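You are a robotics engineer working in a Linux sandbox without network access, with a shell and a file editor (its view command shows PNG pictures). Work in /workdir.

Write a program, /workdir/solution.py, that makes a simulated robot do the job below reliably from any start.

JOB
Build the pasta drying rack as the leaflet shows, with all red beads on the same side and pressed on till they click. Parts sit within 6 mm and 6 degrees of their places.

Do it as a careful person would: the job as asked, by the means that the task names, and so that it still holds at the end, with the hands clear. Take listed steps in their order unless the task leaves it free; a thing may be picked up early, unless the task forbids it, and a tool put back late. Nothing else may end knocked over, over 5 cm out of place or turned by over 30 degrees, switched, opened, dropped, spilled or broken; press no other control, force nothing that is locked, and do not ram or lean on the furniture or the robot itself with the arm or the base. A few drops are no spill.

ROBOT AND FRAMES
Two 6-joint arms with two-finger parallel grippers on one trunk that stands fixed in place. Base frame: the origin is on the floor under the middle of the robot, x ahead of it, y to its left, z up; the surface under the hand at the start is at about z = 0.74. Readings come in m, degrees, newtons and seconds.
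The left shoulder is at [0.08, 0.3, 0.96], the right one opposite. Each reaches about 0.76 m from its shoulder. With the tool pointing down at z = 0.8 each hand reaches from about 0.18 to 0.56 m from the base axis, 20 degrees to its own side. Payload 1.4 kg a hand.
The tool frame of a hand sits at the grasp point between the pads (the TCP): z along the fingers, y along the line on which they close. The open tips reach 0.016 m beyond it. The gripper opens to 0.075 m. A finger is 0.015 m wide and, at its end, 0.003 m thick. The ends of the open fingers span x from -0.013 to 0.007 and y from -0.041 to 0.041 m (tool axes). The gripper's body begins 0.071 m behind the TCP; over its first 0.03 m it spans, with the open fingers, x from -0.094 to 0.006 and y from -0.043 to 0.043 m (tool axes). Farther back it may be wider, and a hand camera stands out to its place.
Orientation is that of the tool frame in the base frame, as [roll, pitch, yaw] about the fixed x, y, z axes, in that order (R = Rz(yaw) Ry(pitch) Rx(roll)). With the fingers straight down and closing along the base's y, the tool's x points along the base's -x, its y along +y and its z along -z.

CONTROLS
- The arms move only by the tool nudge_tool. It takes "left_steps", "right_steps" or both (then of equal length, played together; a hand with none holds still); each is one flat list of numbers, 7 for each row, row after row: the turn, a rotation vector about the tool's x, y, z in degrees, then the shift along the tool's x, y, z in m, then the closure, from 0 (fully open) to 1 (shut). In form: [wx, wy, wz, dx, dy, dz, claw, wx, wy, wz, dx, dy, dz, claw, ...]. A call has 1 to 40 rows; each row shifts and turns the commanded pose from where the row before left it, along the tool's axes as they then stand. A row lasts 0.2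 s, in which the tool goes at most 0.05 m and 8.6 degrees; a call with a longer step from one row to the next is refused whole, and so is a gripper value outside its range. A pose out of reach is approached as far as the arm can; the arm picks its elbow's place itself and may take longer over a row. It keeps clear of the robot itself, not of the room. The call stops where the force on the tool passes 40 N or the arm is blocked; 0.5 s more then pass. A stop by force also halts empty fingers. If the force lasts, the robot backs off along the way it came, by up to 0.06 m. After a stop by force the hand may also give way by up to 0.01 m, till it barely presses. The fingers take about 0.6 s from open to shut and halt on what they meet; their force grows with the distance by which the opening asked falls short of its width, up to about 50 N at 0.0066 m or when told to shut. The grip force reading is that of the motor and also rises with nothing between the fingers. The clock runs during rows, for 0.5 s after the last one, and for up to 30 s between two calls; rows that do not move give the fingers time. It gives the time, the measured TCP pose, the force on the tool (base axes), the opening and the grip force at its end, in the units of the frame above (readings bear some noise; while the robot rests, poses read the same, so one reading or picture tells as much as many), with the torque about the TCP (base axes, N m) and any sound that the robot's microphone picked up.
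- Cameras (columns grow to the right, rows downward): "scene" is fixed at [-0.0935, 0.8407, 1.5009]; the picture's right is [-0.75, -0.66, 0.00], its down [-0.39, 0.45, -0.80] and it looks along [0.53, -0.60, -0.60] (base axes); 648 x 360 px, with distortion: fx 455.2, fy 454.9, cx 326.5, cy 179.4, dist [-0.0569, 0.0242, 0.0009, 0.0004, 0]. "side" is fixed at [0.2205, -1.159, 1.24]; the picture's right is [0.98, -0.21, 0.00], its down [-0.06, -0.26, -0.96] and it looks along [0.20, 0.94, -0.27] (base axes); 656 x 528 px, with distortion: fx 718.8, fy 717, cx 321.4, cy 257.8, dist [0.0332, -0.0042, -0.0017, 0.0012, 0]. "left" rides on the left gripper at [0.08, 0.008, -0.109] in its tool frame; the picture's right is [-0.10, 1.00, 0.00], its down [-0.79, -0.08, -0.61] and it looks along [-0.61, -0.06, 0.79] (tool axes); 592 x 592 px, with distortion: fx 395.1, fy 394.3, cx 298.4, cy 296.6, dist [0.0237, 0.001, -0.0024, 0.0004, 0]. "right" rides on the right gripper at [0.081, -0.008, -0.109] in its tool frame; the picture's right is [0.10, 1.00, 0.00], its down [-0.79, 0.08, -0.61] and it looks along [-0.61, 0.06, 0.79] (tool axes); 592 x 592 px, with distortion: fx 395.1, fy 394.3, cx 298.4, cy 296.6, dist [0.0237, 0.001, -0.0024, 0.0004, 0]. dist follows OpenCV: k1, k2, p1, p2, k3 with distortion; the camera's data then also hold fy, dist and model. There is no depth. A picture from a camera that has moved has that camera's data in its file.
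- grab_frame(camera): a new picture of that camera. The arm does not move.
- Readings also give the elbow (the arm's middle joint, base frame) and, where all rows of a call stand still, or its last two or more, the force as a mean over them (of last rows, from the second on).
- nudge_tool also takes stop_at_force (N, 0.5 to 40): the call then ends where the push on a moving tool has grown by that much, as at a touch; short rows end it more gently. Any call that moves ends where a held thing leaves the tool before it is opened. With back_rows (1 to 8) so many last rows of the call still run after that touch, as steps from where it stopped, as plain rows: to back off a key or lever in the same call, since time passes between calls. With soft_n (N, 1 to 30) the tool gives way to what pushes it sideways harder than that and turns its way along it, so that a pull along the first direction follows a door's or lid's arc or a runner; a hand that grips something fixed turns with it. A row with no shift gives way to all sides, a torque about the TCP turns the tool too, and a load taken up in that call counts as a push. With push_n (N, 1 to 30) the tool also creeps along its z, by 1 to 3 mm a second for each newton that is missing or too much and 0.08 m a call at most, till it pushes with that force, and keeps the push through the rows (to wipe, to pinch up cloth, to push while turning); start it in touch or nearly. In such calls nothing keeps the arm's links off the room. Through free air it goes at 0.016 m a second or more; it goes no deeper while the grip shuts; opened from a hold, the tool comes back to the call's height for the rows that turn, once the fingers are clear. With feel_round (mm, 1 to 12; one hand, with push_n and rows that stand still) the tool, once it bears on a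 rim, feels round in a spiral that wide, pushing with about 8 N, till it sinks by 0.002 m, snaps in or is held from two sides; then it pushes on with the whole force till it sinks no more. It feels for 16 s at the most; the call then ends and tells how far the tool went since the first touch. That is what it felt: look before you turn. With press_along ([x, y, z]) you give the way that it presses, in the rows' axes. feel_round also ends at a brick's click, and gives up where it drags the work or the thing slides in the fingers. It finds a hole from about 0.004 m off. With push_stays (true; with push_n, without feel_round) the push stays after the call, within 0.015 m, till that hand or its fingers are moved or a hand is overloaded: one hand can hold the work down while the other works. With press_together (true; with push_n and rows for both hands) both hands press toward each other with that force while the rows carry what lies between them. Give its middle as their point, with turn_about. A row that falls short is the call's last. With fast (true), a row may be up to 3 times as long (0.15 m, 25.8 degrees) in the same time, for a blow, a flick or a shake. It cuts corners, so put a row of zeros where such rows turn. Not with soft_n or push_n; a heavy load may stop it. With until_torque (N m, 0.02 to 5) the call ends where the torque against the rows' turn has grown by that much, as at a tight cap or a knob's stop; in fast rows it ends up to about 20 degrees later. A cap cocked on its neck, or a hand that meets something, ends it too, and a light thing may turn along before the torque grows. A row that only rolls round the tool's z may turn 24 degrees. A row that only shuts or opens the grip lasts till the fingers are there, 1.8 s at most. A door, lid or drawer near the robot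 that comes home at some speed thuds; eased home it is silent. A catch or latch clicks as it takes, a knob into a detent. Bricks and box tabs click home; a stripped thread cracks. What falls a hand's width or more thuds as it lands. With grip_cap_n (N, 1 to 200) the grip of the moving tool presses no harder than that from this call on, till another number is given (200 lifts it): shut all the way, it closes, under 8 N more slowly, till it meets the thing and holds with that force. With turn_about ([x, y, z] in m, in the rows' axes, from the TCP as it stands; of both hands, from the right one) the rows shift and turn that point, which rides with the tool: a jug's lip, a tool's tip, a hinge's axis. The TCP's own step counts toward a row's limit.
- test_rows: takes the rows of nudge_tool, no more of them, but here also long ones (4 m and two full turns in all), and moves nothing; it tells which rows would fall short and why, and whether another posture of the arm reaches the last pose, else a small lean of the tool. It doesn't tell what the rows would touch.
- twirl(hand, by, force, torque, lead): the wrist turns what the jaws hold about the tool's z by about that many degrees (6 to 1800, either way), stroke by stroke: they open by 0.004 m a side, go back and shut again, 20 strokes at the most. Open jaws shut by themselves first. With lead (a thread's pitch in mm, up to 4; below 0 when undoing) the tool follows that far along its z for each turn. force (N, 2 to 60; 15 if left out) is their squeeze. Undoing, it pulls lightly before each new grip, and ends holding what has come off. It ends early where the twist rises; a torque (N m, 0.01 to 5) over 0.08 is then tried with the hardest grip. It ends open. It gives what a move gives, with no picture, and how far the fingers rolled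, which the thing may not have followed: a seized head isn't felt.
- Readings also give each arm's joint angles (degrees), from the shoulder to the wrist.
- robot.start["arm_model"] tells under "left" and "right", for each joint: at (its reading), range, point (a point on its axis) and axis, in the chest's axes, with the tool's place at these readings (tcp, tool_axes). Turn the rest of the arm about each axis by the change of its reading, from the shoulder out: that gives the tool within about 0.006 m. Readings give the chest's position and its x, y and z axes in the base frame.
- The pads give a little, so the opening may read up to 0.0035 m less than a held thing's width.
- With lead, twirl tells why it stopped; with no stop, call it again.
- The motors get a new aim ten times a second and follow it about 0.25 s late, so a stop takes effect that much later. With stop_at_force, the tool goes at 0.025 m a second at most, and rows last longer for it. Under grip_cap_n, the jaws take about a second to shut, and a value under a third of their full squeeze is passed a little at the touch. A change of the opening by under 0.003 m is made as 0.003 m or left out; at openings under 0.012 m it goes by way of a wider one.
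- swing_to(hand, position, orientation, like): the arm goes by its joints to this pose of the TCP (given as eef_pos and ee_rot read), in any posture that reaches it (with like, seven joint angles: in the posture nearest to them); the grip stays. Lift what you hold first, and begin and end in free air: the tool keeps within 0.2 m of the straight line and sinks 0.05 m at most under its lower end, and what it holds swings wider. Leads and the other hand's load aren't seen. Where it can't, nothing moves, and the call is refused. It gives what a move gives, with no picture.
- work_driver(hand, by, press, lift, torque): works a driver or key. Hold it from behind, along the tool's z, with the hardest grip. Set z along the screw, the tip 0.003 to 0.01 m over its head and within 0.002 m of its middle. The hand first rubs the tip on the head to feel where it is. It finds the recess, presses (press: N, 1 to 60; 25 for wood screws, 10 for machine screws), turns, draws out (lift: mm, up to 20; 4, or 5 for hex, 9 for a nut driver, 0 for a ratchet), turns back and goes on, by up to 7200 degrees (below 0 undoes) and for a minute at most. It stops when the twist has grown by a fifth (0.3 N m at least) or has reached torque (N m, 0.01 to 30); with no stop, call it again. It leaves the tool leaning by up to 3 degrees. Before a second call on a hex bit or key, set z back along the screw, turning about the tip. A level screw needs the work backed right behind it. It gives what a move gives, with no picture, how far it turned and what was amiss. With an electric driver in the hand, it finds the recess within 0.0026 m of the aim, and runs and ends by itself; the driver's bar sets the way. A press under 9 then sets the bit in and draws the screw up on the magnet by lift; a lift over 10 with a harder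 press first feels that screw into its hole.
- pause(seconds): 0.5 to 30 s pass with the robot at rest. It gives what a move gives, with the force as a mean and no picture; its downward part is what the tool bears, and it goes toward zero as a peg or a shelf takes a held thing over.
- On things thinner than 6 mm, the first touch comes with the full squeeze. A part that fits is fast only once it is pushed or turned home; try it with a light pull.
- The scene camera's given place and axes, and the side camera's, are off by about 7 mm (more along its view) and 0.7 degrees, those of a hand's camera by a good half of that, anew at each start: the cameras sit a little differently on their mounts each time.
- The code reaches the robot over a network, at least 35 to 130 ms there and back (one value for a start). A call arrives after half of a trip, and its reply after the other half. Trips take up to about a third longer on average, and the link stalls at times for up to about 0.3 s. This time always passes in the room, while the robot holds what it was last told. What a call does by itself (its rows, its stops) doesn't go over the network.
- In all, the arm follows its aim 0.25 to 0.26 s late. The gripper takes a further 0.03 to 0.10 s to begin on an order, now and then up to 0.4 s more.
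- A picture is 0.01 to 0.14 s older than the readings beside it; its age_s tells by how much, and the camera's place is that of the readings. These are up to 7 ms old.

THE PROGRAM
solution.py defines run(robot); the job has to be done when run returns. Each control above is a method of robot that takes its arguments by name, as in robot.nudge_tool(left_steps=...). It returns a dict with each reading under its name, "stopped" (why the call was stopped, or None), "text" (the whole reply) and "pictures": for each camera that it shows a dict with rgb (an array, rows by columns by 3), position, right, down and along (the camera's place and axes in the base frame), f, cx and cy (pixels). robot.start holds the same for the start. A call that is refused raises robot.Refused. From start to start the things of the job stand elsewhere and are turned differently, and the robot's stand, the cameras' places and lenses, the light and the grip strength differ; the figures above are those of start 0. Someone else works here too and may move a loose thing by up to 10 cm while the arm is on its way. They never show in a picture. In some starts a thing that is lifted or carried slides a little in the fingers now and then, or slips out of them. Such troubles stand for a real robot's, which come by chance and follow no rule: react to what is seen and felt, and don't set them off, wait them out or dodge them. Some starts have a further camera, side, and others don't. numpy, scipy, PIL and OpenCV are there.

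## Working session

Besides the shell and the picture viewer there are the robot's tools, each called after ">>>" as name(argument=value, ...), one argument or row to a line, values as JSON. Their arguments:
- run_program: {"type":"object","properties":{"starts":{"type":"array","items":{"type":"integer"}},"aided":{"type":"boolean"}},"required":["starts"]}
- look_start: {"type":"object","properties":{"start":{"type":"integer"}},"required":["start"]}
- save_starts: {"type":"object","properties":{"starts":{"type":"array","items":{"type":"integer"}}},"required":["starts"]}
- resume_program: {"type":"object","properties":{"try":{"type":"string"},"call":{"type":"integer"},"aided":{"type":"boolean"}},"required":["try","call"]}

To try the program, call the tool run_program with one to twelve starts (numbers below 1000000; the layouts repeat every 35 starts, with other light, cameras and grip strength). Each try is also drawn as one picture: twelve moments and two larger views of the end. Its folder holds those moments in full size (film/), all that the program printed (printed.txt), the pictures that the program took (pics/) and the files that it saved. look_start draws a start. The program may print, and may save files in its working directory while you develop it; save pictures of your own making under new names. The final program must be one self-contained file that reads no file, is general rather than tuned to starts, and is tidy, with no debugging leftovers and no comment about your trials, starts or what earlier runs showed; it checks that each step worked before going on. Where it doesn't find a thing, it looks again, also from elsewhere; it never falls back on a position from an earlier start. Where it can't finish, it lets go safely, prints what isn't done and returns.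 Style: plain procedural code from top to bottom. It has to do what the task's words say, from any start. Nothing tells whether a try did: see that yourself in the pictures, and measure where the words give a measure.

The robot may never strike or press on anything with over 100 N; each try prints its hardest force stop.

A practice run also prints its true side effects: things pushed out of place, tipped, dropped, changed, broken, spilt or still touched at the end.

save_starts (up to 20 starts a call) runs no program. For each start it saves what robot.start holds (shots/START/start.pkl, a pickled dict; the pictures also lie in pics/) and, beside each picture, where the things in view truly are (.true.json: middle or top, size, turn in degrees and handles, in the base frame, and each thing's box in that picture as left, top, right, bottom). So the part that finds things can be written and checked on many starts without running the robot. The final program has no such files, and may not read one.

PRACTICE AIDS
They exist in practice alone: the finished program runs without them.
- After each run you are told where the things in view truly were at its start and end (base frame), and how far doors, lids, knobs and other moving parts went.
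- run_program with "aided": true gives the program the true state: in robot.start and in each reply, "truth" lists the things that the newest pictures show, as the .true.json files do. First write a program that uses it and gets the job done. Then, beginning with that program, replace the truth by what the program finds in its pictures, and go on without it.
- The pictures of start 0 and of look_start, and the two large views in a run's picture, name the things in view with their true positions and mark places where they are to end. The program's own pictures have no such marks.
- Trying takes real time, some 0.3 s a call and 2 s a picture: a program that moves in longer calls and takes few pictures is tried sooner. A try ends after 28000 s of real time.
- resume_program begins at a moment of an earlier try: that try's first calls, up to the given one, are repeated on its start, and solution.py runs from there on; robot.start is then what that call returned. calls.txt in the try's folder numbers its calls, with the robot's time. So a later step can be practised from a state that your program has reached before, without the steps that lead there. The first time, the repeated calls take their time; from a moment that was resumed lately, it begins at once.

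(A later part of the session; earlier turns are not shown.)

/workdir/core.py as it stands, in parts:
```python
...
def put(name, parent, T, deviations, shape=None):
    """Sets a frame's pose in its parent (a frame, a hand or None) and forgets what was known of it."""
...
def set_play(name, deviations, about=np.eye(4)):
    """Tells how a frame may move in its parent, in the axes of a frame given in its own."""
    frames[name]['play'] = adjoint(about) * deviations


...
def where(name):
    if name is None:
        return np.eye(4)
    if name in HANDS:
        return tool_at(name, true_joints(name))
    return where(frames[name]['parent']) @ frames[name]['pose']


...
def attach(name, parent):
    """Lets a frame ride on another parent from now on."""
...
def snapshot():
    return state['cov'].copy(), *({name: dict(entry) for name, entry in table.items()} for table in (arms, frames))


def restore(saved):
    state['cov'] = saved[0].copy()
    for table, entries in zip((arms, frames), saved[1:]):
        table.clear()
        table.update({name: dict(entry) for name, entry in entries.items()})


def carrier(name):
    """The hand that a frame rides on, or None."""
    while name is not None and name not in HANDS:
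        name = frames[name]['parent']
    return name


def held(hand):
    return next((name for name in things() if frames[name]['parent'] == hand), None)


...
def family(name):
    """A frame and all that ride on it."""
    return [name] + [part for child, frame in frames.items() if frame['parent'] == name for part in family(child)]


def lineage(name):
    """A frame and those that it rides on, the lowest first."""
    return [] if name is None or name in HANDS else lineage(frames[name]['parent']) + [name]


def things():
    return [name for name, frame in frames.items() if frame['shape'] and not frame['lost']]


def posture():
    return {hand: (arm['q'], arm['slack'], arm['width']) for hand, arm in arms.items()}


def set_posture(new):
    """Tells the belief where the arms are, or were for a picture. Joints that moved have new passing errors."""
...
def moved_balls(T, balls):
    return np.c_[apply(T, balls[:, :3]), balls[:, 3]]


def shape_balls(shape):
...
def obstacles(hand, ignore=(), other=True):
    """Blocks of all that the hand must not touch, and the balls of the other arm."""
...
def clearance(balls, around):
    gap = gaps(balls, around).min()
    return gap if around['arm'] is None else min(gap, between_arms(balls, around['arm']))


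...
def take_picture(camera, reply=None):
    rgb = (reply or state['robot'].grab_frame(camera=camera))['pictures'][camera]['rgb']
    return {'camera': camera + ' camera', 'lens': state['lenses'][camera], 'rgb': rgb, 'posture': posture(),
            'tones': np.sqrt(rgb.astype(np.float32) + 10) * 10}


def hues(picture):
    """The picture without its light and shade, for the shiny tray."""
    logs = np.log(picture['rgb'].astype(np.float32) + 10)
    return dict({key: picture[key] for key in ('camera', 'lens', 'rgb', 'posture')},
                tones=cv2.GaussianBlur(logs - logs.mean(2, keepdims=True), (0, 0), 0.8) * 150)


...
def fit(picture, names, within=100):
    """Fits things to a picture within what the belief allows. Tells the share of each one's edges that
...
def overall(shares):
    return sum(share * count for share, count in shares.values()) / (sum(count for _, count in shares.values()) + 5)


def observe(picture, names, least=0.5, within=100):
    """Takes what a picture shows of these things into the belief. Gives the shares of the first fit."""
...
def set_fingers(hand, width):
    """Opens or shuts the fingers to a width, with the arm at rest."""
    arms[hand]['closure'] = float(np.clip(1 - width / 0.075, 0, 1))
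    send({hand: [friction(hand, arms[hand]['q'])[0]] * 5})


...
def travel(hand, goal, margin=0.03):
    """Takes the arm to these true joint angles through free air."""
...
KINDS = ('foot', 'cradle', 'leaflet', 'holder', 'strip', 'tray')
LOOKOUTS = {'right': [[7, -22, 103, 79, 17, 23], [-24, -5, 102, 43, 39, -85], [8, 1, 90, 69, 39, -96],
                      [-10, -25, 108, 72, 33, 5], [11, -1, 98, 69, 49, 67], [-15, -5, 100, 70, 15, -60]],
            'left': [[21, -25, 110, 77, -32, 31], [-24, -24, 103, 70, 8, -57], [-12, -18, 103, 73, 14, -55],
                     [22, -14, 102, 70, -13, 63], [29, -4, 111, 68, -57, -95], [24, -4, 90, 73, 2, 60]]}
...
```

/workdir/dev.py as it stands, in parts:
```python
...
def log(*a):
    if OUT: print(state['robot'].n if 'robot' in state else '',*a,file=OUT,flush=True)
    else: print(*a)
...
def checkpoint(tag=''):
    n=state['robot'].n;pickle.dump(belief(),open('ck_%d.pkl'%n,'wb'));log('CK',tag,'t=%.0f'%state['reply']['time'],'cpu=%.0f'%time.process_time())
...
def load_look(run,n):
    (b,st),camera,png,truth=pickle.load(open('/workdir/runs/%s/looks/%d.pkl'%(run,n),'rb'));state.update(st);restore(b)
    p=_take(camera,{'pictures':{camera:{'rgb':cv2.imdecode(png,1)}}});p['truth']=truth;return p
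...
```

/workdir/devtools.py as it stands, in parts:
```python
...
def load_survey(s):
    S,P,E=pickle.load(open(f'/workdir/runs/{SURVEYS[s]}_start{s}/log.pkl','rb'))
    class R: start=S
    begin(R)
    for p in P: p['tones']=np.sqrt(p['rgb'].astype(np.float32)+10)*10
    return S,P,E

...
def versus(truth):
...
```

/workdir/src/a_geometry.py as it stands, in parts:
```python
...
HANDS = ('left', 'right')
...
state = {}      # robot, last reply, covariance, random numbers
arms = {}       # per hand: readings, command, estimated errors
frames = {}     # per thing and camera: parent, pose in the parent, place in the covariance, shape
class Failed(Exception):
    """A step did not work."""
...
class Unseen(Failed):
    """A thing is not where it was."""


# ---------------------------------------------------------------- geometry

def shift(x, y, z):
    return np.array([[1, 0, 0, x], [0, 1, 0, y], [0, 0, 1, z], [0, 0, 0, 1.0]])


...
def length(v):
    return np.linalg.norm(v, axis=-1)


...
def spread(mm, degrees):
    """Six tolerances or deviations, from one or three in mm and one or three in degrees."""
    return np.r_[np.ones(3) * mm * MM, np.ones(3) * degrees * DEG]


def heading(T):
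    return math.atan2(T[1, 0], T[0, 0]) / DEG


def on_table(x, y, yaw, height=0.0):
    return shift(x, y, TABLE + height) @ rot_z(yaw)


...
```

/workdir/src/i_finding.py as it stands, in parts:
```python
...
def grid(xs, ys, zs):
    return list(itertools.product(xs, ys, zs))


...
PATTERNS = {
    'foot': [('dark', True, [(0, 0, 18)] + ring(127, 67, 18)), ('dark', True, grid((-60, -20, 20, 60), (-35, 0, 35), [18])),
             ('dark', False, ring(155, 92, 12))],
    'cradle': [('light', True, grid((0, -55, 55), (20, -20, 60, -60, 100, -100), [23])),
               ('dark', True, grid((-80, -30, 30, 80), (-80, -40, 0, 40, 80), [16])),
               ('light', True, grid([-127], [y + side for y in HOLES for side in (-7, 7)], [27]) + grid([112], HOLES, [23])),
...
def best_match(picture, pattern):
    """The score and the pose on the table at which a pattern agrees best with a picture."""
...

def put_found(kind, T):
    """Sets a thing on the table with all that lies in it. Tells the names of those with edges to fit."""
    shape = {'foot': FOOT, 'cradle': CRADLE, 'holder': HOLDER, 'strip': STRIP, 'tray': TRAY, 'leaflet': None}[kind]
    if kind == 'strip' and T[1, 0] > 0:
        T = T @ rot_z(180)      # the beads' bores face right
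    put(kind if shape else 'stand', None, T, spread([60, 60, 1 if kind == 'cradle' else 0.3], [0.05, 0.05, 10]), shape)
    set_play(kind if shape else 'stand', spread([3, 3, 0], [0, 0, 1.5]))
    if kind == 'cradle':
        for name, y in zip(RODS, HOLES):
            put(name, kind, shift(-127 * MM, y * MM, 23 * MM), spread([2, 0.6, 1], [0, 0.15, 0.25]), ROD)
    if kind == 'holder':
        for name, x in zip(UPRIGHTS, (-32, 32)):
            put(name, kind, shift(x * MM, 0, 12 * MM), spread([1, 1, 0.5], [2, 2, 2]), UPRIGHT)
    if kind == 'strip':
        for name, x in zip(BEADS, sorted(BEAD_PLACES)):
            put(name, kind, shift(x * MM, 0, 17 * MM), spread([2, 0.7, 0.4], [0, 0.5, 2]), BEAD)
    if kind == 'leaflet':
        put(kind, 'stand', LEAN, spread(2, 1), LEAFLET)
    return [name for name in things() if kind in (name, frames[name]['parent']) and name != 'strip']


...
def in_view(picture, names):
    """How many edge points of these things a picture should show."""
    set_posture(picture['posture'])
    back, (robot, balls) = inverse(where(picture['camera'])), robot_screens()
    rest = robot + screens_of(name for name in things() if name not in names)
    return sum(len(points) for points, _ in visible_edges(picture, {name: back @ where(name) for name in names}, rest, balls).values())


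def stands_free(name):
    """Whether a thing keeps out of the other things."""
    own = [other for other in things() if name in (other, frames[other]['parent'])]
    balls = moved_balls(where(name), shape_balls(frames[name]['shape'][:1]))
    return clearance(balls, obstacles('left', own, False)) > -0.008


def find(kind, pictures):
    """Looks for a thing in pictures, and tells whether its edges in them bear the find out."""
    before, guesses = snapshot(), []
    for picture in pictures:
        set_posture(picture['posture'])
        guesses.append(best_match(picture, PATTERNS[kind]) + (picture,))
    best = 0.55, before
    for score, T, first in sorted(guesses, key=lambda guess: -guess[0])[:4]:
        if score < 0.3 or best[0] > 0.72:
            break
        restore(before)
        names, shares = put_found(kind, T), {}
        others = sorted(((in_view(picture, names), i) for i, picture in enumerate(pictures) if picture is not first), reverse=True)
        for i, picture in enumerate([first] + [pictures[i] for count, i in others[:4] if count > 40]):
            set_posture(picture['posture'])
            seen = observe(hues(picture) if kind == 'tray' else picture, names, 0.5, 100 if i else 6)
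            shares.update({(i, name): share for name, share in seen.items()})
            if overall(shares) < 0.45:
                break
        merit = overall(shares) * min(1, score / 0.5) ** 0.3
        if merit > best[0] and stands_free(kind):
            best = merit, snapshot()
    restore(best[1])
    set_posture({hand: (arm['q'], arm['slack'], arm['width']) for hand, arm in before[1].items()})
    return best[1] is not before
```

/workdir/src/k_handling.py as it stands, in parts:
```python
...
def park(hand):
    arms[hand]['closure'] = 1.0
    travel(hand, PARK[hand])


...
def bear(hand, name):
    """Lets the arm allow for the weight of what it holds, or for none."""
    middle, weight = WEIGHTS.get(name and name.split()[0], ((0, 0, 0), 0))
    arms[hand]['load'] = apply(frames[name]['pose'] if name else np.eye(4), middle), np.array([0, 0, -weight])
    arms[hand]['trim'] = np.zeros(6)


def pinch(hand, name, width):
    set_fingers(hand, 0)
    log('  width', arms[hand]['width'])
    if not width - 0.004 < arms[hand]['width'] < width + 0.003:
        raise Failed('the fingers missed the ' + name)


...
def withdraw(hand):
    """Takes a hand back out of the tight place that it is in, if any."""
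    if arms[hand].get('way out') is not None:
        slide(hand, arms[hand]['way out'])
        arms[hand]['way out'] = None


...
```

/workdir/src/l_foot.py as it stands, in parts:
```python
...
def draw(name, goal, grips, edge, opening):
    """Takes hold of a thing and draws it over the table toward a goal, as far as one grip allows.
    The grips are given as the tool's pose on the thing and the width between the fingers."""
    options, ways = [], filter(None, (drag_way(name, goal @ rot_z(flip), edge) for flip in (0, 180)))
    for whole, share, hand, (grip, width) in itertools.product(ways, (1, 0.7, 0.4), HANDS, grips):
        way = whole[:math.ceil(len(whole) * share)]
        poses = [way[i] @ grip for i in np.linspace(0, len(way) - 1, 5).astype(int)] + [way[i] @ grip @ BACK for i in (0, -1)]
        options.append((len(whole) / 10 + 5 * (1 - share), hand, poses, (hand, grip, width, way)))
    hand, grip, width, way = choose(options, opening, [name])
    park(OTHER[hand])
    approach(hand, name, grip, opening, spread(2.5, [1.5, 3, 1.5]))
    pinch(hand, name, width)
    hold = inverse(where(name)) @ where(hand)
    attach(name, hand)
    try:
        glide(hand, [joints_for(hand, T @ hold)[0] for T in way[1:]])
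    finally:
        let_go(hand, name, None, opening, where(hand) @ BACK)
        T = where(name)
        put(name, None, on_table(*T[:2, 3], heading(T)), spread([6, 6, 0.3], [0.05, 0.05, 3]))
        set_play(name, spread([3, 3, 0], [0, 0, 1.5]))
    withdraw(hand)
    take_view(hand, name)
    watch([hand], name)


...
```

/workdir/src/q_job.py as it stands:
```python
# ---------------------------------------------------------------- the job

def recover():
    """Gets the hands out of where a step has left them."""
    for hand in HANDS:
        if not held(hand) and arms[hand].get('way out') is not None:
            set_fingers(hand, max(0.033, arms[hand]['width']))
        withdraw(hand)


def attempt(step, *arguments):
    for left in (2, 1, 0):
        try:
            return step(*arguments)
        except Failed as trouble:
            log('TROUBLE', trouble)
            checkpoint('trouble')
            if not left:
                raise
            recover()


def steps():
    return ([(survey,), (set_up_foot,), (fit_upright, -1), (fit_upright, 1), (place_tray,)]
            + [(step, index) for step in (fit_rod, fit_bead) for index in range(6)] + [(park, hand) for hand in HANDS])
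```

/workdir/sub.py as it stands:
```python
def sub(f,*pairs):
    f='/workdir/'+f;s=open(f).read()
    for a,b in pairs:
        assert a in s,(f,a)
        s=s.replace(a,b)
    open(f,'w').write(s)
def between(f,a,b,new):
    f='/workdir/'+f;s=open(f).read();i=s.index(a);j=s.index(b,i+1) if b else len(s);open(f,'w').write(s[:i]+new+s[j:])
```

```bash
cd /workdir; python - <<'EOF'
from sub import *
sub('src/i_finding.py',("def put_found(kind, T):",'''def put_on_table(name, T, mm, degrees, shape=None):
    put(name, None, on_table(*T[:2, 3], heading(T)), spread([mm, mm, 0.5], [0.05, 0.05, degrees]), shape)
    set_play(name, spread([3, 3, 0], [0, 0, 1.5]))


def put_found(kind, T):'''),
("""    put(kind if shape else 'stand', None, T, spread([60, 60, 1 if kind == 'cradle' else 0.3], [0.05, 0.05, 10]), shape)
    set_play(kind if shape else 'stand', spread([3, 3, 0], [0, 0, 1.5]))
""","""    put_on_table(kind if shape else 'stand', T, 60, 10, shape)
"""),
("""    return [name for name in things() if kind in (name, frames[name]['parent']) and name != 'strip']
""",""),
('''"""Sets a thing on the table with all that lies in it. Tells the names of those with edges to fit."""''','''"""Sets a thing on the table with all that lies in it."""'''))
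between('src/i_finding.py','def stands_free',None,'''def stands_free(name):
    """Whether a thing keeps out of the other things."""
    balls = moved_balls(where(name), shape_balls(frames[name]['shape'][:1]))
    return clearance(balls, obstacles('left', family(name), False)) > -0.008


def borne_out(name, first, pictures, within):
    """Fits a thing with all on it to one picture, then to those that show it best. Tells the share of edges found."""
    names, shares = [part for part in family(name) if part in things() and part != 'strip'], {}
    for i in range(5):
        picture = pictures[0] if i else first
        set_posture(picture['posture'])
        seen = observe(hues(picture) if name == 'tray' else picture, names, 0.5, 100 if i else within)
        shares.update({(i, part): share for part, share in seen.items()})
        if overall(shares) < 0.45:
            break
        rest = [(in_view(other, names), other) for other in pictures if other is not picture]
        pictures = [other for count, other in sorted(rest, key=lambda entry: -entry[0]) if count > 40]
        if not pictures:
            break
    return overall(shares) * (1 if i else 0.85)


def best_guess(name, guesses, place, pictures, within):
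    """Tries guesses (weight, picture, pose) of where a thing is, and keeps the best. Tells whether one held."""
    before, now = snapshot(), posture()
    best = 0.55, before
    for weight, first, T in guesses:
        if best[0] < 0.72:
            restore(before)
            place(T)
            merit = weight * borne_out(name, first, pictures, within)
            if merit > best[0] and stands_free(name):
                best = merit, snapshot()
    restore(best[1])
    set_posture(now)
    log('guess', name, round(best[0], 2), where(name)[:3, 3].round(3) if name in frames else '')
    return best[1] is not before


def colour_guesses(pattern, pictures):
    before, matches = snapshot(), []
    for picture in pictures:
        set_posture(picture['posture'])
        matches.append(best_match(picture, pattern) + (picture,))
    restore(before)
    matches.sort(key=lambda match: -match[0])
    return [(min(1, score / 0.5) ** 0.3, picture, T) for score, T, picture in matches[:4] if score > 0.3]


def find(kind, pictures):
    """Looks for a thing by its colours, and tells whether its edges bear the find out."""
    return best_guess(kind, colour_guesses(PATTERNS[kind], pictures), lambda T: put_found(kind, T), pictures, 6)


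def find_near(name, pictures):
    """Looks for a thing with all that is on it around the place where it was."""
    offsets = sorted((offset for offset in grid(*[np.linspace(-0.09, 0.09, 5)] * 2, [0]) if length(offset) < 0.12), key=length)
    guesses = [(1, picture, shift(*offset) @ where(name)) for offset in offsets for picture in pictures[-3:]]
    return best_guess(name, guesses, lambda T: put_on_table(name, T, 25, 8), pictures, 100)


''')
sub('src/l_foot.py',("""        T = where(name)
        put(name, None, on_table(*T[:2, 3], heading(T)), spread([6, 6, 0.3], [0.05, 0.05, 3]))
        set_play(name, spread([3, 3, 0], [0, 0, 1.5]))
""","""        put_on_table(name, where(name), 6, 3)
"""))
between('src/q_job.py','def recover','def steps','''def look_around(found):
    """Takes pictures from where the arms are, then from the lookouts, till found(pictures) holds."""
    pictures = [take_picture(camera) for camera in sorted(state['lenses'], key=lambda camera: camera != 'side')]
    if found(pictures):
        return True
    for count in range(0, 6, 2):
        for hand in HANDS:
            if not held(hand):
                for q in LOOKOUTS[hand][count:count + 2]:
                    travel(hand, np.array(q, float), 0.07)
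                    pictures.append(take_picture(hand))
                park(hand)
                if found(pictures + [take_picture('scene')]):
                    return True
    return False


def recover(trouble):
    """Gets the hands out of where a step has left them, and finds out where things are now."""
    for hand in HANDS:
        name = held(hand)
        if name and arms[hand]['width'] < arms[hand]['held width'] * 0.5:
            attach(name, None)
            frames[name]['lost'] = True
            bear(hand, None)
            for camera in state['lenses']:
                take_picture(camera)
            checkpoint('dropped')
            raise Failed('the %s was dropped' % name)
        if not name and arms[hand].get('way out') is not None:
            set_fingers(hand, max(0.033, arms[hand]['width']))
        withdraw(hand)
    if isinstance(trouble, Unseen):
        lowest = lineage(trouble.name)[0]
        if not carrier(lowest) and not look_around(lambda pictures: find_near(lowest, pictures)):
            raise Failed('the %s is not found again' % lowest)


def attempt(step, *arguments):
    for left in (3, 2, 1, 0):
        try:
            return step(*arguments)
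        except Failed as trouble:
            log('TROUBLE', trouble)
            checkpoint('trouble')
            if not left:
                raise
            recover(trouble)


''')
sub('src/a_geometry.py',('''    """A thing is not where it was."""
''','''    """A thing is not where it was."""

    def __init__(self, name):
        super().__init__('the %s is not seen where it should be' % name)
        self.name = name
'''))
sub('src/k_handling.py',("    set_fingers(hand, 0)\n","    set_fingers(hand, 0)\n    arms[hand]['held width'] = arms[hand]['width']\n"))
EOF
./build.sh; cat > t.py <<'EOF'
from dev import *
p=load_look('032_start7',19);t=time.time();print(where('foot')[:3,3],find_near('foot',[p]),heading(where('foot')),time.time()-t)
S,P,E=load_survey(10);t=time.time()
for k in KINDS: find(k,P)
print(versus(E),time.time()-t)
EOF
python t.py
```

```text
guess foot 0.55 [0.6  0.06 0.74]
[0.6  0.06 0.74] False 3.5401142628926947 1.5632634162902832
guess foot 0.79 [0.5  0.14 0.74]
guess cradle 0.87 [ 0.54 -0.2   0.74]
guess leaflet 0.97 [0.71 0.26 0.74]
guess holder 0.83 [0.53 0.39 0.74]
guess strip 0.92 [0.33 0.16 0.74]
guess tray 0.87 [0.61 0.61 0.74]
foot(-2,0,0) tray(-3,0,-0) upri(-2,1,0) rod(-2,-0,-0) bead(-2,1,-0) 17.11984920501709
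```

```bash
cd /workdir && wc -l src/*.py dev.py && cat build.sh && cat solution.py && cat src/a_geometry.py src/b_arms.py
```

```text
   117 src/a_geometry.py
    95 src/b_arms.py
   195 src/c_belief.py
    76 src/d_shapes.py
    80 src/e_room.py
   220 src/f_vision.py
   144 src/g_motion.py
    56 src/h_travel.py
   195 src/i_finding.py
   134 src/j_looking.py
   177 src/k_handling.py
    78 src/l_foot.py
    68 src/m_uprights.py
   114 src/n_tray.py
   181 src/o_rods.py
   111 src/p_beads.py
    55 src/q_job.py
    67 dev.py
  2163 total
#!/bin/bash
cd /workdir; cat src/[a-z]_*.py | sed -e :a -e '/^\n*$/{$d;N;ba' -e '}' > core.py
import sys
sys.path.insert(0,'/workdir')
from dev import *
def run(robot): harness(robot,whole)
"""Builds the pasta drying rack: foot, uprights, tray, rods, beads.

A Kalman filter holds the poses of all things together with the errors of the arms and cameras.
It is fed by fitting the edges of the things' shapes to pictures. Lengths are in m, joint angles in
degrees, poses are 4 x 4 matrices, and twists are (shift, turn in rad).
"""
import itertools
import math

import cv2
import numpy as np
from scipy.spatial import ConvexHull
from scipy.spatial.transform import Rotation

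MM = 0.001
DEG = math.pi / 180
TABLE = 0.74
HANDS = ('left', 'right')
OTHER = {'left': 'right', 'right': 'left'}

state = {}      # robot, last reply, covariance, random numbers
arms = {}       # per hand: readings, command, estimated errors
frames = {}     # per thing and camera: parent, pose in the parent, place in the covariance, shape


class Failed(Exception):
    """A step did not work."""


class NoWay(Failed):
    """An arm cannot get to a place; nothing has moved."""


class Unseen(Failed):
    """A thing is not where it was."""

    def __init__(self, name):
        super().__init__('the %s is not seen where it should be' % name)
        self.name = name


# ---------------------------------------------------------------- geometry

def shift(x, y, z):
    return np.array([[1, 0, 0, x], [0, 1, 0, y], [0, 0, 1, z], [0, 0, 0, 1.0]])


def rot_x(angle):
    c, s = math.cos(angle * DEG), math.sin(angle * DEG)
    return np.array([[1, 0, 0, 0], [0, c, -s, 0], [0, s, c, 0], [0, 0, 0, 1]])


def rot_y(angle):
    c, s = math.cos(angle * DEG), math.sin(angle * DEG)
    return np.array([[c, 0, s, 0], [0, 1, 0, 0], [-s, 0, c, 0], [0, 0, 0, 1]])


def rot_z(angle):
    c, s = math.cos(angle * DEG), math.sin(angle * DEG)
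    return np.array([[c, -s, 0, 0], [s, c, 0, 0], [0, 0, 1, 0], [0, 0, 0, 1]])


def pose(rotation, position):
    out = np.eye(4)
    out[:3, :3], out[:3, 3] = rotation, position
    return out


def inverse(T):
    return pose(T[:3, :3].T, -T[:3, :3].T @ T[:3, 3])


def apply(T, points):
    return np.asarray(points) @ T[:3, :3].T + T[:3, 3]


def length(v):
    return np.linalg.norm(v, axis=-1)


def unit(v):
    return np.asarray(v) / (length(v)[..., None] + 1e-12)


def from_twist(twist):
    return pose(cv2.Rodrigues(np.array(twist[3:], float))[0], twist[:3])


def twist_of(T):
    return np.r_[T[:3, 3], Rotation.from_matrix(T[:3, :3]).as_rotvec()]


def adjoint(T):
    """Turns a twist in the frame T into one in the frame that T is given in."""
    x, y, z = T[:3, 3]
    out = np.zeros((6, 6))
    out[:3, :3] = out[3:, 3:] = T[:3, :3]
    out[:3, 3:] = np.array([[0, -z, y], [z, 0, -x], [-y, x, 0]]) @ T[:3, :3]
    return out


def spread(mm, degrees):
    """Six tolerances or deviations, from one or three in mm and one or three in degrees."""
    return np.r_[np.ones(3) * mm * MM, np.ones(3) * degrees * DEG]


def heading(T):
    return math.atan2(T[1, 0], T[0, 0]) / DEG


def on_table(x, y, yaw, height=0.0):
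    return shift(x, y, TABLE + height) @ rot_z(yaw)


DOWN = rot_y(180)


# ---------------------------------------------------------------- the arms' kinematics

SHOULDER = {'left': shift(0.06, 0.3, 0.96), 'right': shift(0.06, -0.3, 0.96)}
FLANGE = shift(0.1663, 0, -0.044) @ rot_y(90)
LIMITS = np.array([[-148, -88, 2, -88, -88, -118], [148, 118, 175, 88, 88, 118]])
MASSES = ((1, 1.47, (0, 0, 0.132)), (2, 0.98, (0.122, 0, 0.03)), (3, 0.87, (0.066, 0, 0)), (5, 0.7, (0.075, 0, 0)))
STIFFNESS = np.array([80, 80, 80, 11, 11, 11]) * DEG        # N m per degree
BACKLASH = np.array([0.2, 0, 0, 0, 0.09, 0.09])


def mount(hand, as_read):
    return SHOULDER[hand] if as_read else frames[hand + ' mount']['pose']


def links(hand, q, as_read=False):
    """Frames of the joints (base, shoulder, elbow, wrist pitch, wrist yaw, roll) and of the tool."""
    out = [mount(hand, as_read) @ rot_z(q[0])]
    out.append(out[-1] @ shift(0.02, 0, 0) @ rot_y(q[1]))
    out.append(out[-1] @ shift(0, 0, 0.264) @ rot_y(q[2] - 90))
    out.append(out[-1] @ shift(0.245, 0, 0.06) @ rot_y(q[3]))
    out.append(out[-1] @ shift(0.074, 0, 0) @ rot_z(q[4]))
    out.append(out[-1] @ rot_x(q[5]))
    out.append(out[-1] @ FLANGE)
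    return np.array(out)


def tool_at(hand, q, as_read=False):
    return links(hand, q, as_read)[6]


def screws(chain):
    """The twist of each joint, as columns."""
    axes = chain[np.arange(6), :3, [2, 1, 1, 1, 2, 0]]
    return np.vstack([np.cross(chain[:6, :3, 3], axes).T, axes.T])


def joints_for(hand, T, as_read=False):
    """Joint angles for a tool pose, and how far they are from any limit (degrees, or mm of reach)."""
    last = inverse(mount(hand, as_read)) @ T @ inverse(FLANGE)
    base = math.atan2(last[1, 3], last[0, 3]) / DEG
    last = rot_z(-base) @ last
    yaw = math.asin(np.clip(last[1, 0], -1, 1)) / DEG
    pitch = math.atan2(-last[2, 0], last[0, 0])
    roll = math.atan2(-last[1, 2], last[1, 1]) / DEG
    x, z = last[0, 3] - 0.02 - 0.074 * math.cos(pitch), last[2, 3] + 0.074 * math.sin(pitch)
    upper, fore = 0.264, math.hypot(0.245, 0.06)
    bend = math.acos(np.clip((x * x + z * z - upper ** 2 - fore ** 2) / (2 * upper * fore), -1, 1))
    shoulder = (math.atan2(x, z) - math.atan2(fore * math.sin(bend), upper + fore * math.cos(bend))) / DEG
    elbow = (bend + math.atan2(0.06, 0.245)) / DEG
    q = np.array([base, shoulder, elbow, (pitch / DEG - shoulder - elbow + 270) % 360 - 180, yaw, roll])
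    return q, min((q - LIMITS[0]).min(), (LIMITS[1] - q).min(), (upper + fore - math.hypot(x, z)) / MM)


def read_pose(reply, hand):
    return pose(Rotation.from_euler('xyz', reply[hand + '_ee_rot'], degrees=True).as_matrix(), reply[hand + '_eef_pos'])


def read_joints(reply, hand):
    """Joint angles, made finer than they are read by also using the tool's and the elbow's places."""
    a, side = reply[hand + '_joint angles'], 1 if hand == 'right' else -1
    q = np.array([side * a[0], a[1], a[3], a[4], side * (90 - a[5]), side * a[6]])
    chain = links(hand, q, True)
    twists, scale = screws(chain), spread(0.1, 0.04)
    tool = adjoint(inverse(chain[6])) @ twists / scale[:, None]
    elbow = (adjoint(shift(*-chain[2, :3, 3])) @ twists)[:3] * [1, 1, 0, 0, 0, 0] / scale[0]
    misses = np.r_[twist_of(inverse(chain[6]) @ read_pose(reply, hand)) / scale,
                   (reply[hand + '_elbow'] - chain[2, :3, 3]) / scale[0], np.zeros(6)]
    return q + np.linalg.lstsq(np.vstack([tool, elbow, np.eye(6) / scale[3]]), misses, rcond=None)[0] / DEG


def torques(hand, q):
    """Joint torques from the arm's own weight, and from the load on the tool."""
    chain = links(hand, q)
    twists, own = screws(chain), np.zeros(6)
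    for joint, mass, middle in MASSES:
        x, y, _ = apply(chain[joint], middle)
        own[:joint + 1] += twists[:, :joint + 1].T @ [0, 0, -1, -y, x, 0] * mass * 9.81
    point, force = arms[hand]['load']
    return own, twists.T @ np.r_[force, np.cross(apply(chain[6], point), force)]


def error_terms(hand, q):
    """How the joints' true angles depend on the arm's errors: offsets, passing errors, flex."""
    torque = sum(torques(hand, q))
    return np.c_[np.eye(6), np.eye(6), torque * [1, 1, 1, 0, 0, 0], torque * [0, 0, 0, 1, 1, 1]]


def joint_errors(hand, q):
    return error_terms(hand, q) @ arms[hand]['errors'] + arms[hand]['slack']


def true_joints(hand):
    return arms[hand]['q'] + joint_errors(hand, arms[hand]['q'])
```

```bash
cd /workdir && cat src/c_belief.py src/d_shapes.py
```

```text
# ---------------------------------------------------------------- the belief about arms, cameras and things

PASSING = np.array([0.1, 0.05, 0.05, 0.1, 0.15, 0.1])      # deviation of the joints' passing errors


def grow_belief(deviations):
    """Makes room for more unknowns and tells where they are."""
    count = len(state['cov'])
    place = slice(count, count + len(deviations))
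    state['cov'] = np.pad(state['cov'], (0, len(deviations)))
    state['cov'][place, place] = np.diag(np.square(deviations))
    return place


def put(name, parent, T, deviations, shape=None):
    """Sets a frame's pose in its parent (a frame, a hand or None) and forgets what was known of it."""
    if name not in frames:
        frames[name] = {'place': grow_belief(deviations), 'shape': shape}
    frames[name].update(parent=parent, pose=T, lost=False)
    state['cov'][frames[name]['place']] = state['cov'][:, frames[name]['place']] = 0
    set_play(name, deviations)
    loosen(name, 1)


def set_play(name, deviations, about=np.eye(4)):
    """Tells how a frame may move in its parent, in the axes of a frame given in its own."""
    frames[name]['play'] = adjoint(about) * deviations


def loosen(name, times):
    """Allows for a frame having moved by so many times its play."""
    place, moves = frames[name]['place'], frames[name]['play'] * times
    state['cov'][place, place] += moves @ moves.T


def linearised(name):
    """The pose of a frame or hand in the base frame, and its twist as a function of the unknowns."""
    if name is None or name in HANDS:
        J = np.zeros((6, len(state['cov'])))
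        if name is None:
            return np.eye(4), J
        chain = links(name, true_joints(name))
        J[:, arms[name]['place']] = screws(chain) @ error_terms(name, arms[name]['q']) * DEG
        return chain[6], J + linearised(name + ' mount')[1]
    T, J = linearised(frames[name]['parent'])
    T = T @ frames[name]['pose']
    J[:, frames[name]['place']] += adjoint(T)
    return T, J


def where(name):
    if name is None:
        return np.eye(4)
    if name in HANDS:
        return tool_at(name, true_joints(name))
    return where(frames[name]['parent']) @ frames[name]['pose']


def relative(name, other):
    """The pose of a frame in another, and its twist in its own axes as a function of the unknowns."""
    (T, J), (U, K) = linearised(name), linearised(other)
    return inverse(U) @ T, adjoint(inverse(T)) @ (J - K)


def doubt(name, other, point=np.eye(4)):
    """Deviations of a frame fixed on one thing, relative to another thing."""
    H = adjoint(inverse(point)) @ relative(name, other)[1]
    return np.sqrt(np.diag(H @ state['cov'] @ H.T))


def attach(name, parent):
    """Lets a frame ride on another parent from now on."""
    T, H = relative(name, parent)
    change = np.eye(len(state['cov']))
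    change[frames[name]['place']] = H
    state['cov'] = change @ state['cov'] @ change.T
    frames[name].update(parent=parent, pose=T)


def correct(step):
    for arm in arms.values():
        arm['errors'] = arm['errors'] + step[arm['place']]
    for frame in frames.values():
        frame['pose'] = frame['pose'] @ from_twist(step[frame['place']])


def insist(name, other, T, deviations, point=np.eye(4)):
    """Takes in that a frame fixed on a thing lies at T in another thing, within so much."""
    now, H = relative(name, other)
    miss = -twist_of(inverse(T) @ now @ point)
    H = adjoint(inverse(point)) @ H
    turn = (inverse(T) @ now @ point)[:3, :3]
    H = np.vstack([turn @ H[:3], turn @ H[3:]])
    gain = state['cov'] @ H.T @ np.linalg.inv(H @ state['cov'] @ H.T + np.diag(np.square(deviations)))
    correct(gain @ miss)
    state['cov'] = state['cov'] - gain @ H @ state['cov']


def snapshot():
    return state['cov'].copy(), *({name: dict(entry) for name, entry in table.items()} for table in (arms, frames))


def restore(saved):
    state['cov'] = saved[0].copy()
    for table, entries in zip((arms, frames), saved[1:]):
        table.clear()
        table.update({name: dict(entry) for name, entry in entries.items()})


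def carrier(name):
    """The hand that a frame rides on, or None."""
    while name is not None and name not in HANDS:
        name = frames[name]['parent']
    return name


def held(hand):
    return next((name for name in things() if frames[name]['parent'] == hand), None)


def in_hand(names):
    return next((name for name in names if carrier(name)), None)


def family(name):
    """A frame and all that ride on it."""
    return [name] + [part for child, frame in frames.items() if frame['parent'] == name for part in family(child)]


def lineage(name):
    """A frame and those that it rides on, the lowest first."""
    return [] if name is None or name in HANDS else lineage(frames[name]['parent']) + [name]


def things():
    return [name for name, frame in frames.items() if frame['shape'] and not frame['lost']]


def posture():
    return {hand: (arm['q'], arm['slack'], arm['width']) for hand, arm in arms.items()}


def set_posture(new):
    """Tells the belief where the arms are, or were for a picture. Joints that moved have new passing errors."""
    for hand, arm in arms.items():
        moved = abs(new[hand][0] - arm['q'])
        arm['q'], arm['slack'], arm['width'] = new[hand]
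        keep = np.exp(-np.maximum(moved - 0.04, 0) / [0.5, 3, 3, 3, 1.5, 1.5] - 0.01)
        passing = np.arange(6, 12) + arm['place'].start
        arm['errors'] = arm['errors'] * np.r_[np.ones(6), keep, 1, 1]
        state['cov'][passing] *= keep[:, None]
        state['cov'][:, passing] *= keep
        state['cov'][passing, passing] += (1 - keep ** 2) * PASSING ** 2


def take_readings(reply):
    """Takes in a reply. A joint's backlash lies behind its last move, which after a long sweep its command shows."""
    state['reply'], new = reply, {}
    for hand, arm in arms.items():
        q = read_joints(reply, hand)
        pull = joints_for(hand, arm['command'], True)[0] - q
        slack = np.where(arm.pop('swept', 0), -BACKLASH * np.clip(pull / 0.15, -1, 1), arm['slack'] - (q - arm['q']))
        new[hand] = q, slack.clip(-BACKLASH, BACKLASH), reply[hand + '_width']
    set_posture(new)


def begin(robot):
    start = robot.start
    arms.clear()
    frames.clear()
    state.update(robot=robot, reply=start, cov=np.zeros((0, 0)), random=np.random.default_rng(0), lenses={}, heard='')
    for hand in HANDS:
        arms[hand] = {'q': read_joints(start, hand), 'command': read_pose(start, hand), 'closure': 0.0,
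                      'width': start[hand + '_width'], 'slack': np.zeros(6), 'load': (np.zeros(3), np.zeros(3)),
                      'errors': np.r_[np.zeros(12), 0.03, 0.15], 'trim': np.zeros(6), 'extra': np.zeros((2, 6)),
                      'place': grow_belief(np.r_[0.45, 0.15, 0.15, 2.3, 2.3, 2.3, PASSING, 0.01, 0.25])}
        put(hand + ' mount', None, SHOULDER[hand], spread([1.6, 1.6, 1], [0.17, 0.17, 0]))
        # The readings are zeroed in the home posture: there the offsets turn the tool but don't shift it.
        home = shift(0.4, SHOULDER[hand][1, 3], 0.88)
        shifts = (adjoint(inverse(home)) @ screws(links(hand, joints_for(hand, home @ DOWN)[0])))[:3] * DEG
        change = np.eye(len(state['cov']))
        change[frames[hand + ' mount']['place'], arms[hand]['place']][:3, :6] = -shifts
        state['cov'] = change @ state['cov'] @ change.T
    for camera, picture in start['pictures'].items():
        u, _, v = np.linalg.svd(np.column_stack([picture['right'], picture['down'], picture['along']]))
        T = pose(u @ v, picture['position'])
        state['lenses'][camera] = {key: picture[key] for key in ('f', 'cx', 'cy')}
        state['lenses'][camera].update(fy=picture.get('fy', picture['f']), dist=picture.get('dist', np.zeros(5)),
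                                       size=picture['rgb'].shape[1::-1])
        if camera in HANDS:
            put(camera + ' camera', camera, inverse(read_pose(start, camera)) @ T, spread([2.9, 2.9, 6], 0.33))
        else:
            put(camera + ' camera', None, T, spread([7, 7, 12], 0.7))


# ---------------------------------------------------------------- shapes (given in mm)
# A shape is a list of parts. A part has edges (two ends, the normals of two faces, whether it is a
# crease) and, if it is a solid, the planes of its convex hull and a block around it.

def solid(corners, is_round=False, crease=60):
    corners = np.array(corners, float) * MM
    hull, edges = ConvexHull(corners), []
    for face, ends in enumerate(hull.simplices):
        for skip, neighbour in enumerate(hull.neighbors[face]):
            a, b = hull.equations[face, :3], hull.equations[neighbour, :3]
            if neighbour > face and a @ b < 1 - 1e-7:
                edges.append(np.r_[corners[np.delete(ends, skip)].ravel(), a, b, a @ b < math.cos(crease * DEG)])
    low, high = corners.min(0), corners.max(0)
    return {'edges': np.array(edges), 'planes': np.unique(hull.equations.round(7), axis=0),
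            'middle': (low + high) / 2, 'half': (high - low) / 2, 'round': is_round}


def slab(x, y, levels):
    """A solid with a rectangular section around x, y; levels are (z, half length, half width)."""
    return solid([(x + i * a, y + j * b, z) for z, a, b in levels for i in (-1, 1) for j in (-1, 1)])


def block(x, y, half_x, half_y, low, high):
    return slab(x, y, [(low, half_x, half_y), (high, half_x, half_y)])


def circle(x, radius, y=0, z=0):
    return [(x, y + radius * math.cos(a), z + radius * math.sin(a)) for a in np.arange(24) * math.pi / 12]


def turned(profile):
    """A solid turned about the x axis; the profile is a list of (x, radius)."""
    return solid([point for x, radius in profile for point in circle(x, radius)], True, 50)


def rim(corners, normal):
    """A closed line on a face, such as the mouth of a hole."""
    corners = np.array(corners, float) * MM
    return {'edges': np.array([np.r_[a, b, normal, normal, 1] for a, b in zip(corners, np.roll(corners, -1, 0))])}


def rectangle(x, half_x, half_y, z):
    return rim([(x + i * half_x, j * half_y, z) for i, j in ((1, 1), (1, -1), (-1, -1), (-1, 1))], [0, 0, 1])


SOCKET, SOCKET_TOP, PLATE_TOP = 105, 52, 18
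HOLES, HOLE_HEIGHT, BAR_HALF = (-100, -60, -20, 20, 60, 100), 215, 8
ROD_TIP, HEAD_HALF, BEAD_HALF = 250, 10, 10.5

FOOT = [slab(0, 0, [(0, 134.3, 73.7), (16.8, 134.3, 73.7), (PLATE_TOP, 133.1, 72.5)])]
FOOT += [block(x, 0, 19.3, 26.2, PLATE_TOP, SOCKET_TOP) for x in (-SOCKET, SOCKET)]
FOOT += [rectangle(x, 10, 16.7, SOCKET_TOP) for x in (-SOCKET, SOCKET)]
UPRIGHT = [block(0, 0, 7.8, 14.8, 0, 200.2), block(0, 0, BAR_HALF, 118, 200.2, 229.8)]
UPRIGHT += [rim(circle(side * BAR_HALF, 6.5, y, HOLE_HEIGHT), [side, 0, 0]) for y in HOLES for side in (-1, 1)]
ROD = [turned([(-HEAD_HALF, 6.8), (-5.5, 11.4), (9.3, 11.4), (HEAD_HALF, 10.7)]),
       turned([(HEAD_HALF, 5.9), (ROD_TIP - 1.2, 5.9), (ROD_TIP - 0.2, 4.9)])]
BEAD = [turned([(-10.3, 7), (-5.6, 11.4), (9.9, 11.4), (BEAD_HALF, 10.8)]), rim(circle(10, 6.2), [1, 0, 0])]
TRAY = [dict(block(0, 0, 78, 55, 0, 18), edges=np.zeros((0, 13))),
        rim([(math.copysign(72, math.cos(a)) + 6 * math.cos(a), math.copysign(49, math.sin(a)) + 6 * math.sin(a), 18)
             for a in np.add.outer(np.arange(4) * 90, [1, 30, 60, 89]).ravel() * DEG], [0, 0, 1])]
HOLDER = [block(0, 0, 61.8, 59.7, 0, 11.5)] + [block(x, 0, 16.8, 23.6, 11.5, 36) for x in (-32, 32)]
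CRADLE = [block(0, 0, 90.5, 120.5, 0, 4)] + [block(x, 0, 6, 120.5, 4, 20) for x in (-80, 80)]
STRIP = [block(0, 0, 160, 18, 0, 5)] + [block(0, y, 156, 2, 5, 8) for y in (-10, 10)]
LEAFLET = [block(0.5, 0, 0.5, 209.5, 2, 301), dict(block(90, 0, 89, 209.5, 2, 200), edges=np.zeros((0, 13)))]

FINGER = ((16, -6, 3), (7, -11, 4), (0, -15, 6), (-10, -23, 9), (-20, -31, 13), (-30, -40, 16), (-40, -50, 20),
          (-48, -66, 23), (-56, -94, 26), (-71, -94, 26))       # z, least x and thickness, in the tool's frame
HAND_BODY = [block(-44, 0, 52, 46, -110, -67), block(-44, 0, 33, 33, -200, -110)]
FINGERS = {side: [solid([(x, side * y, z) for z, least, thick in levels for x in (least - 2, 8) for y in (-1, thick + 2)])
                  for levels in (FINGER[:7], FINGER[6:])] for side in (-1, 1)}


def solids(shape):
    return [part for part in shape if 'planes' in part]
```

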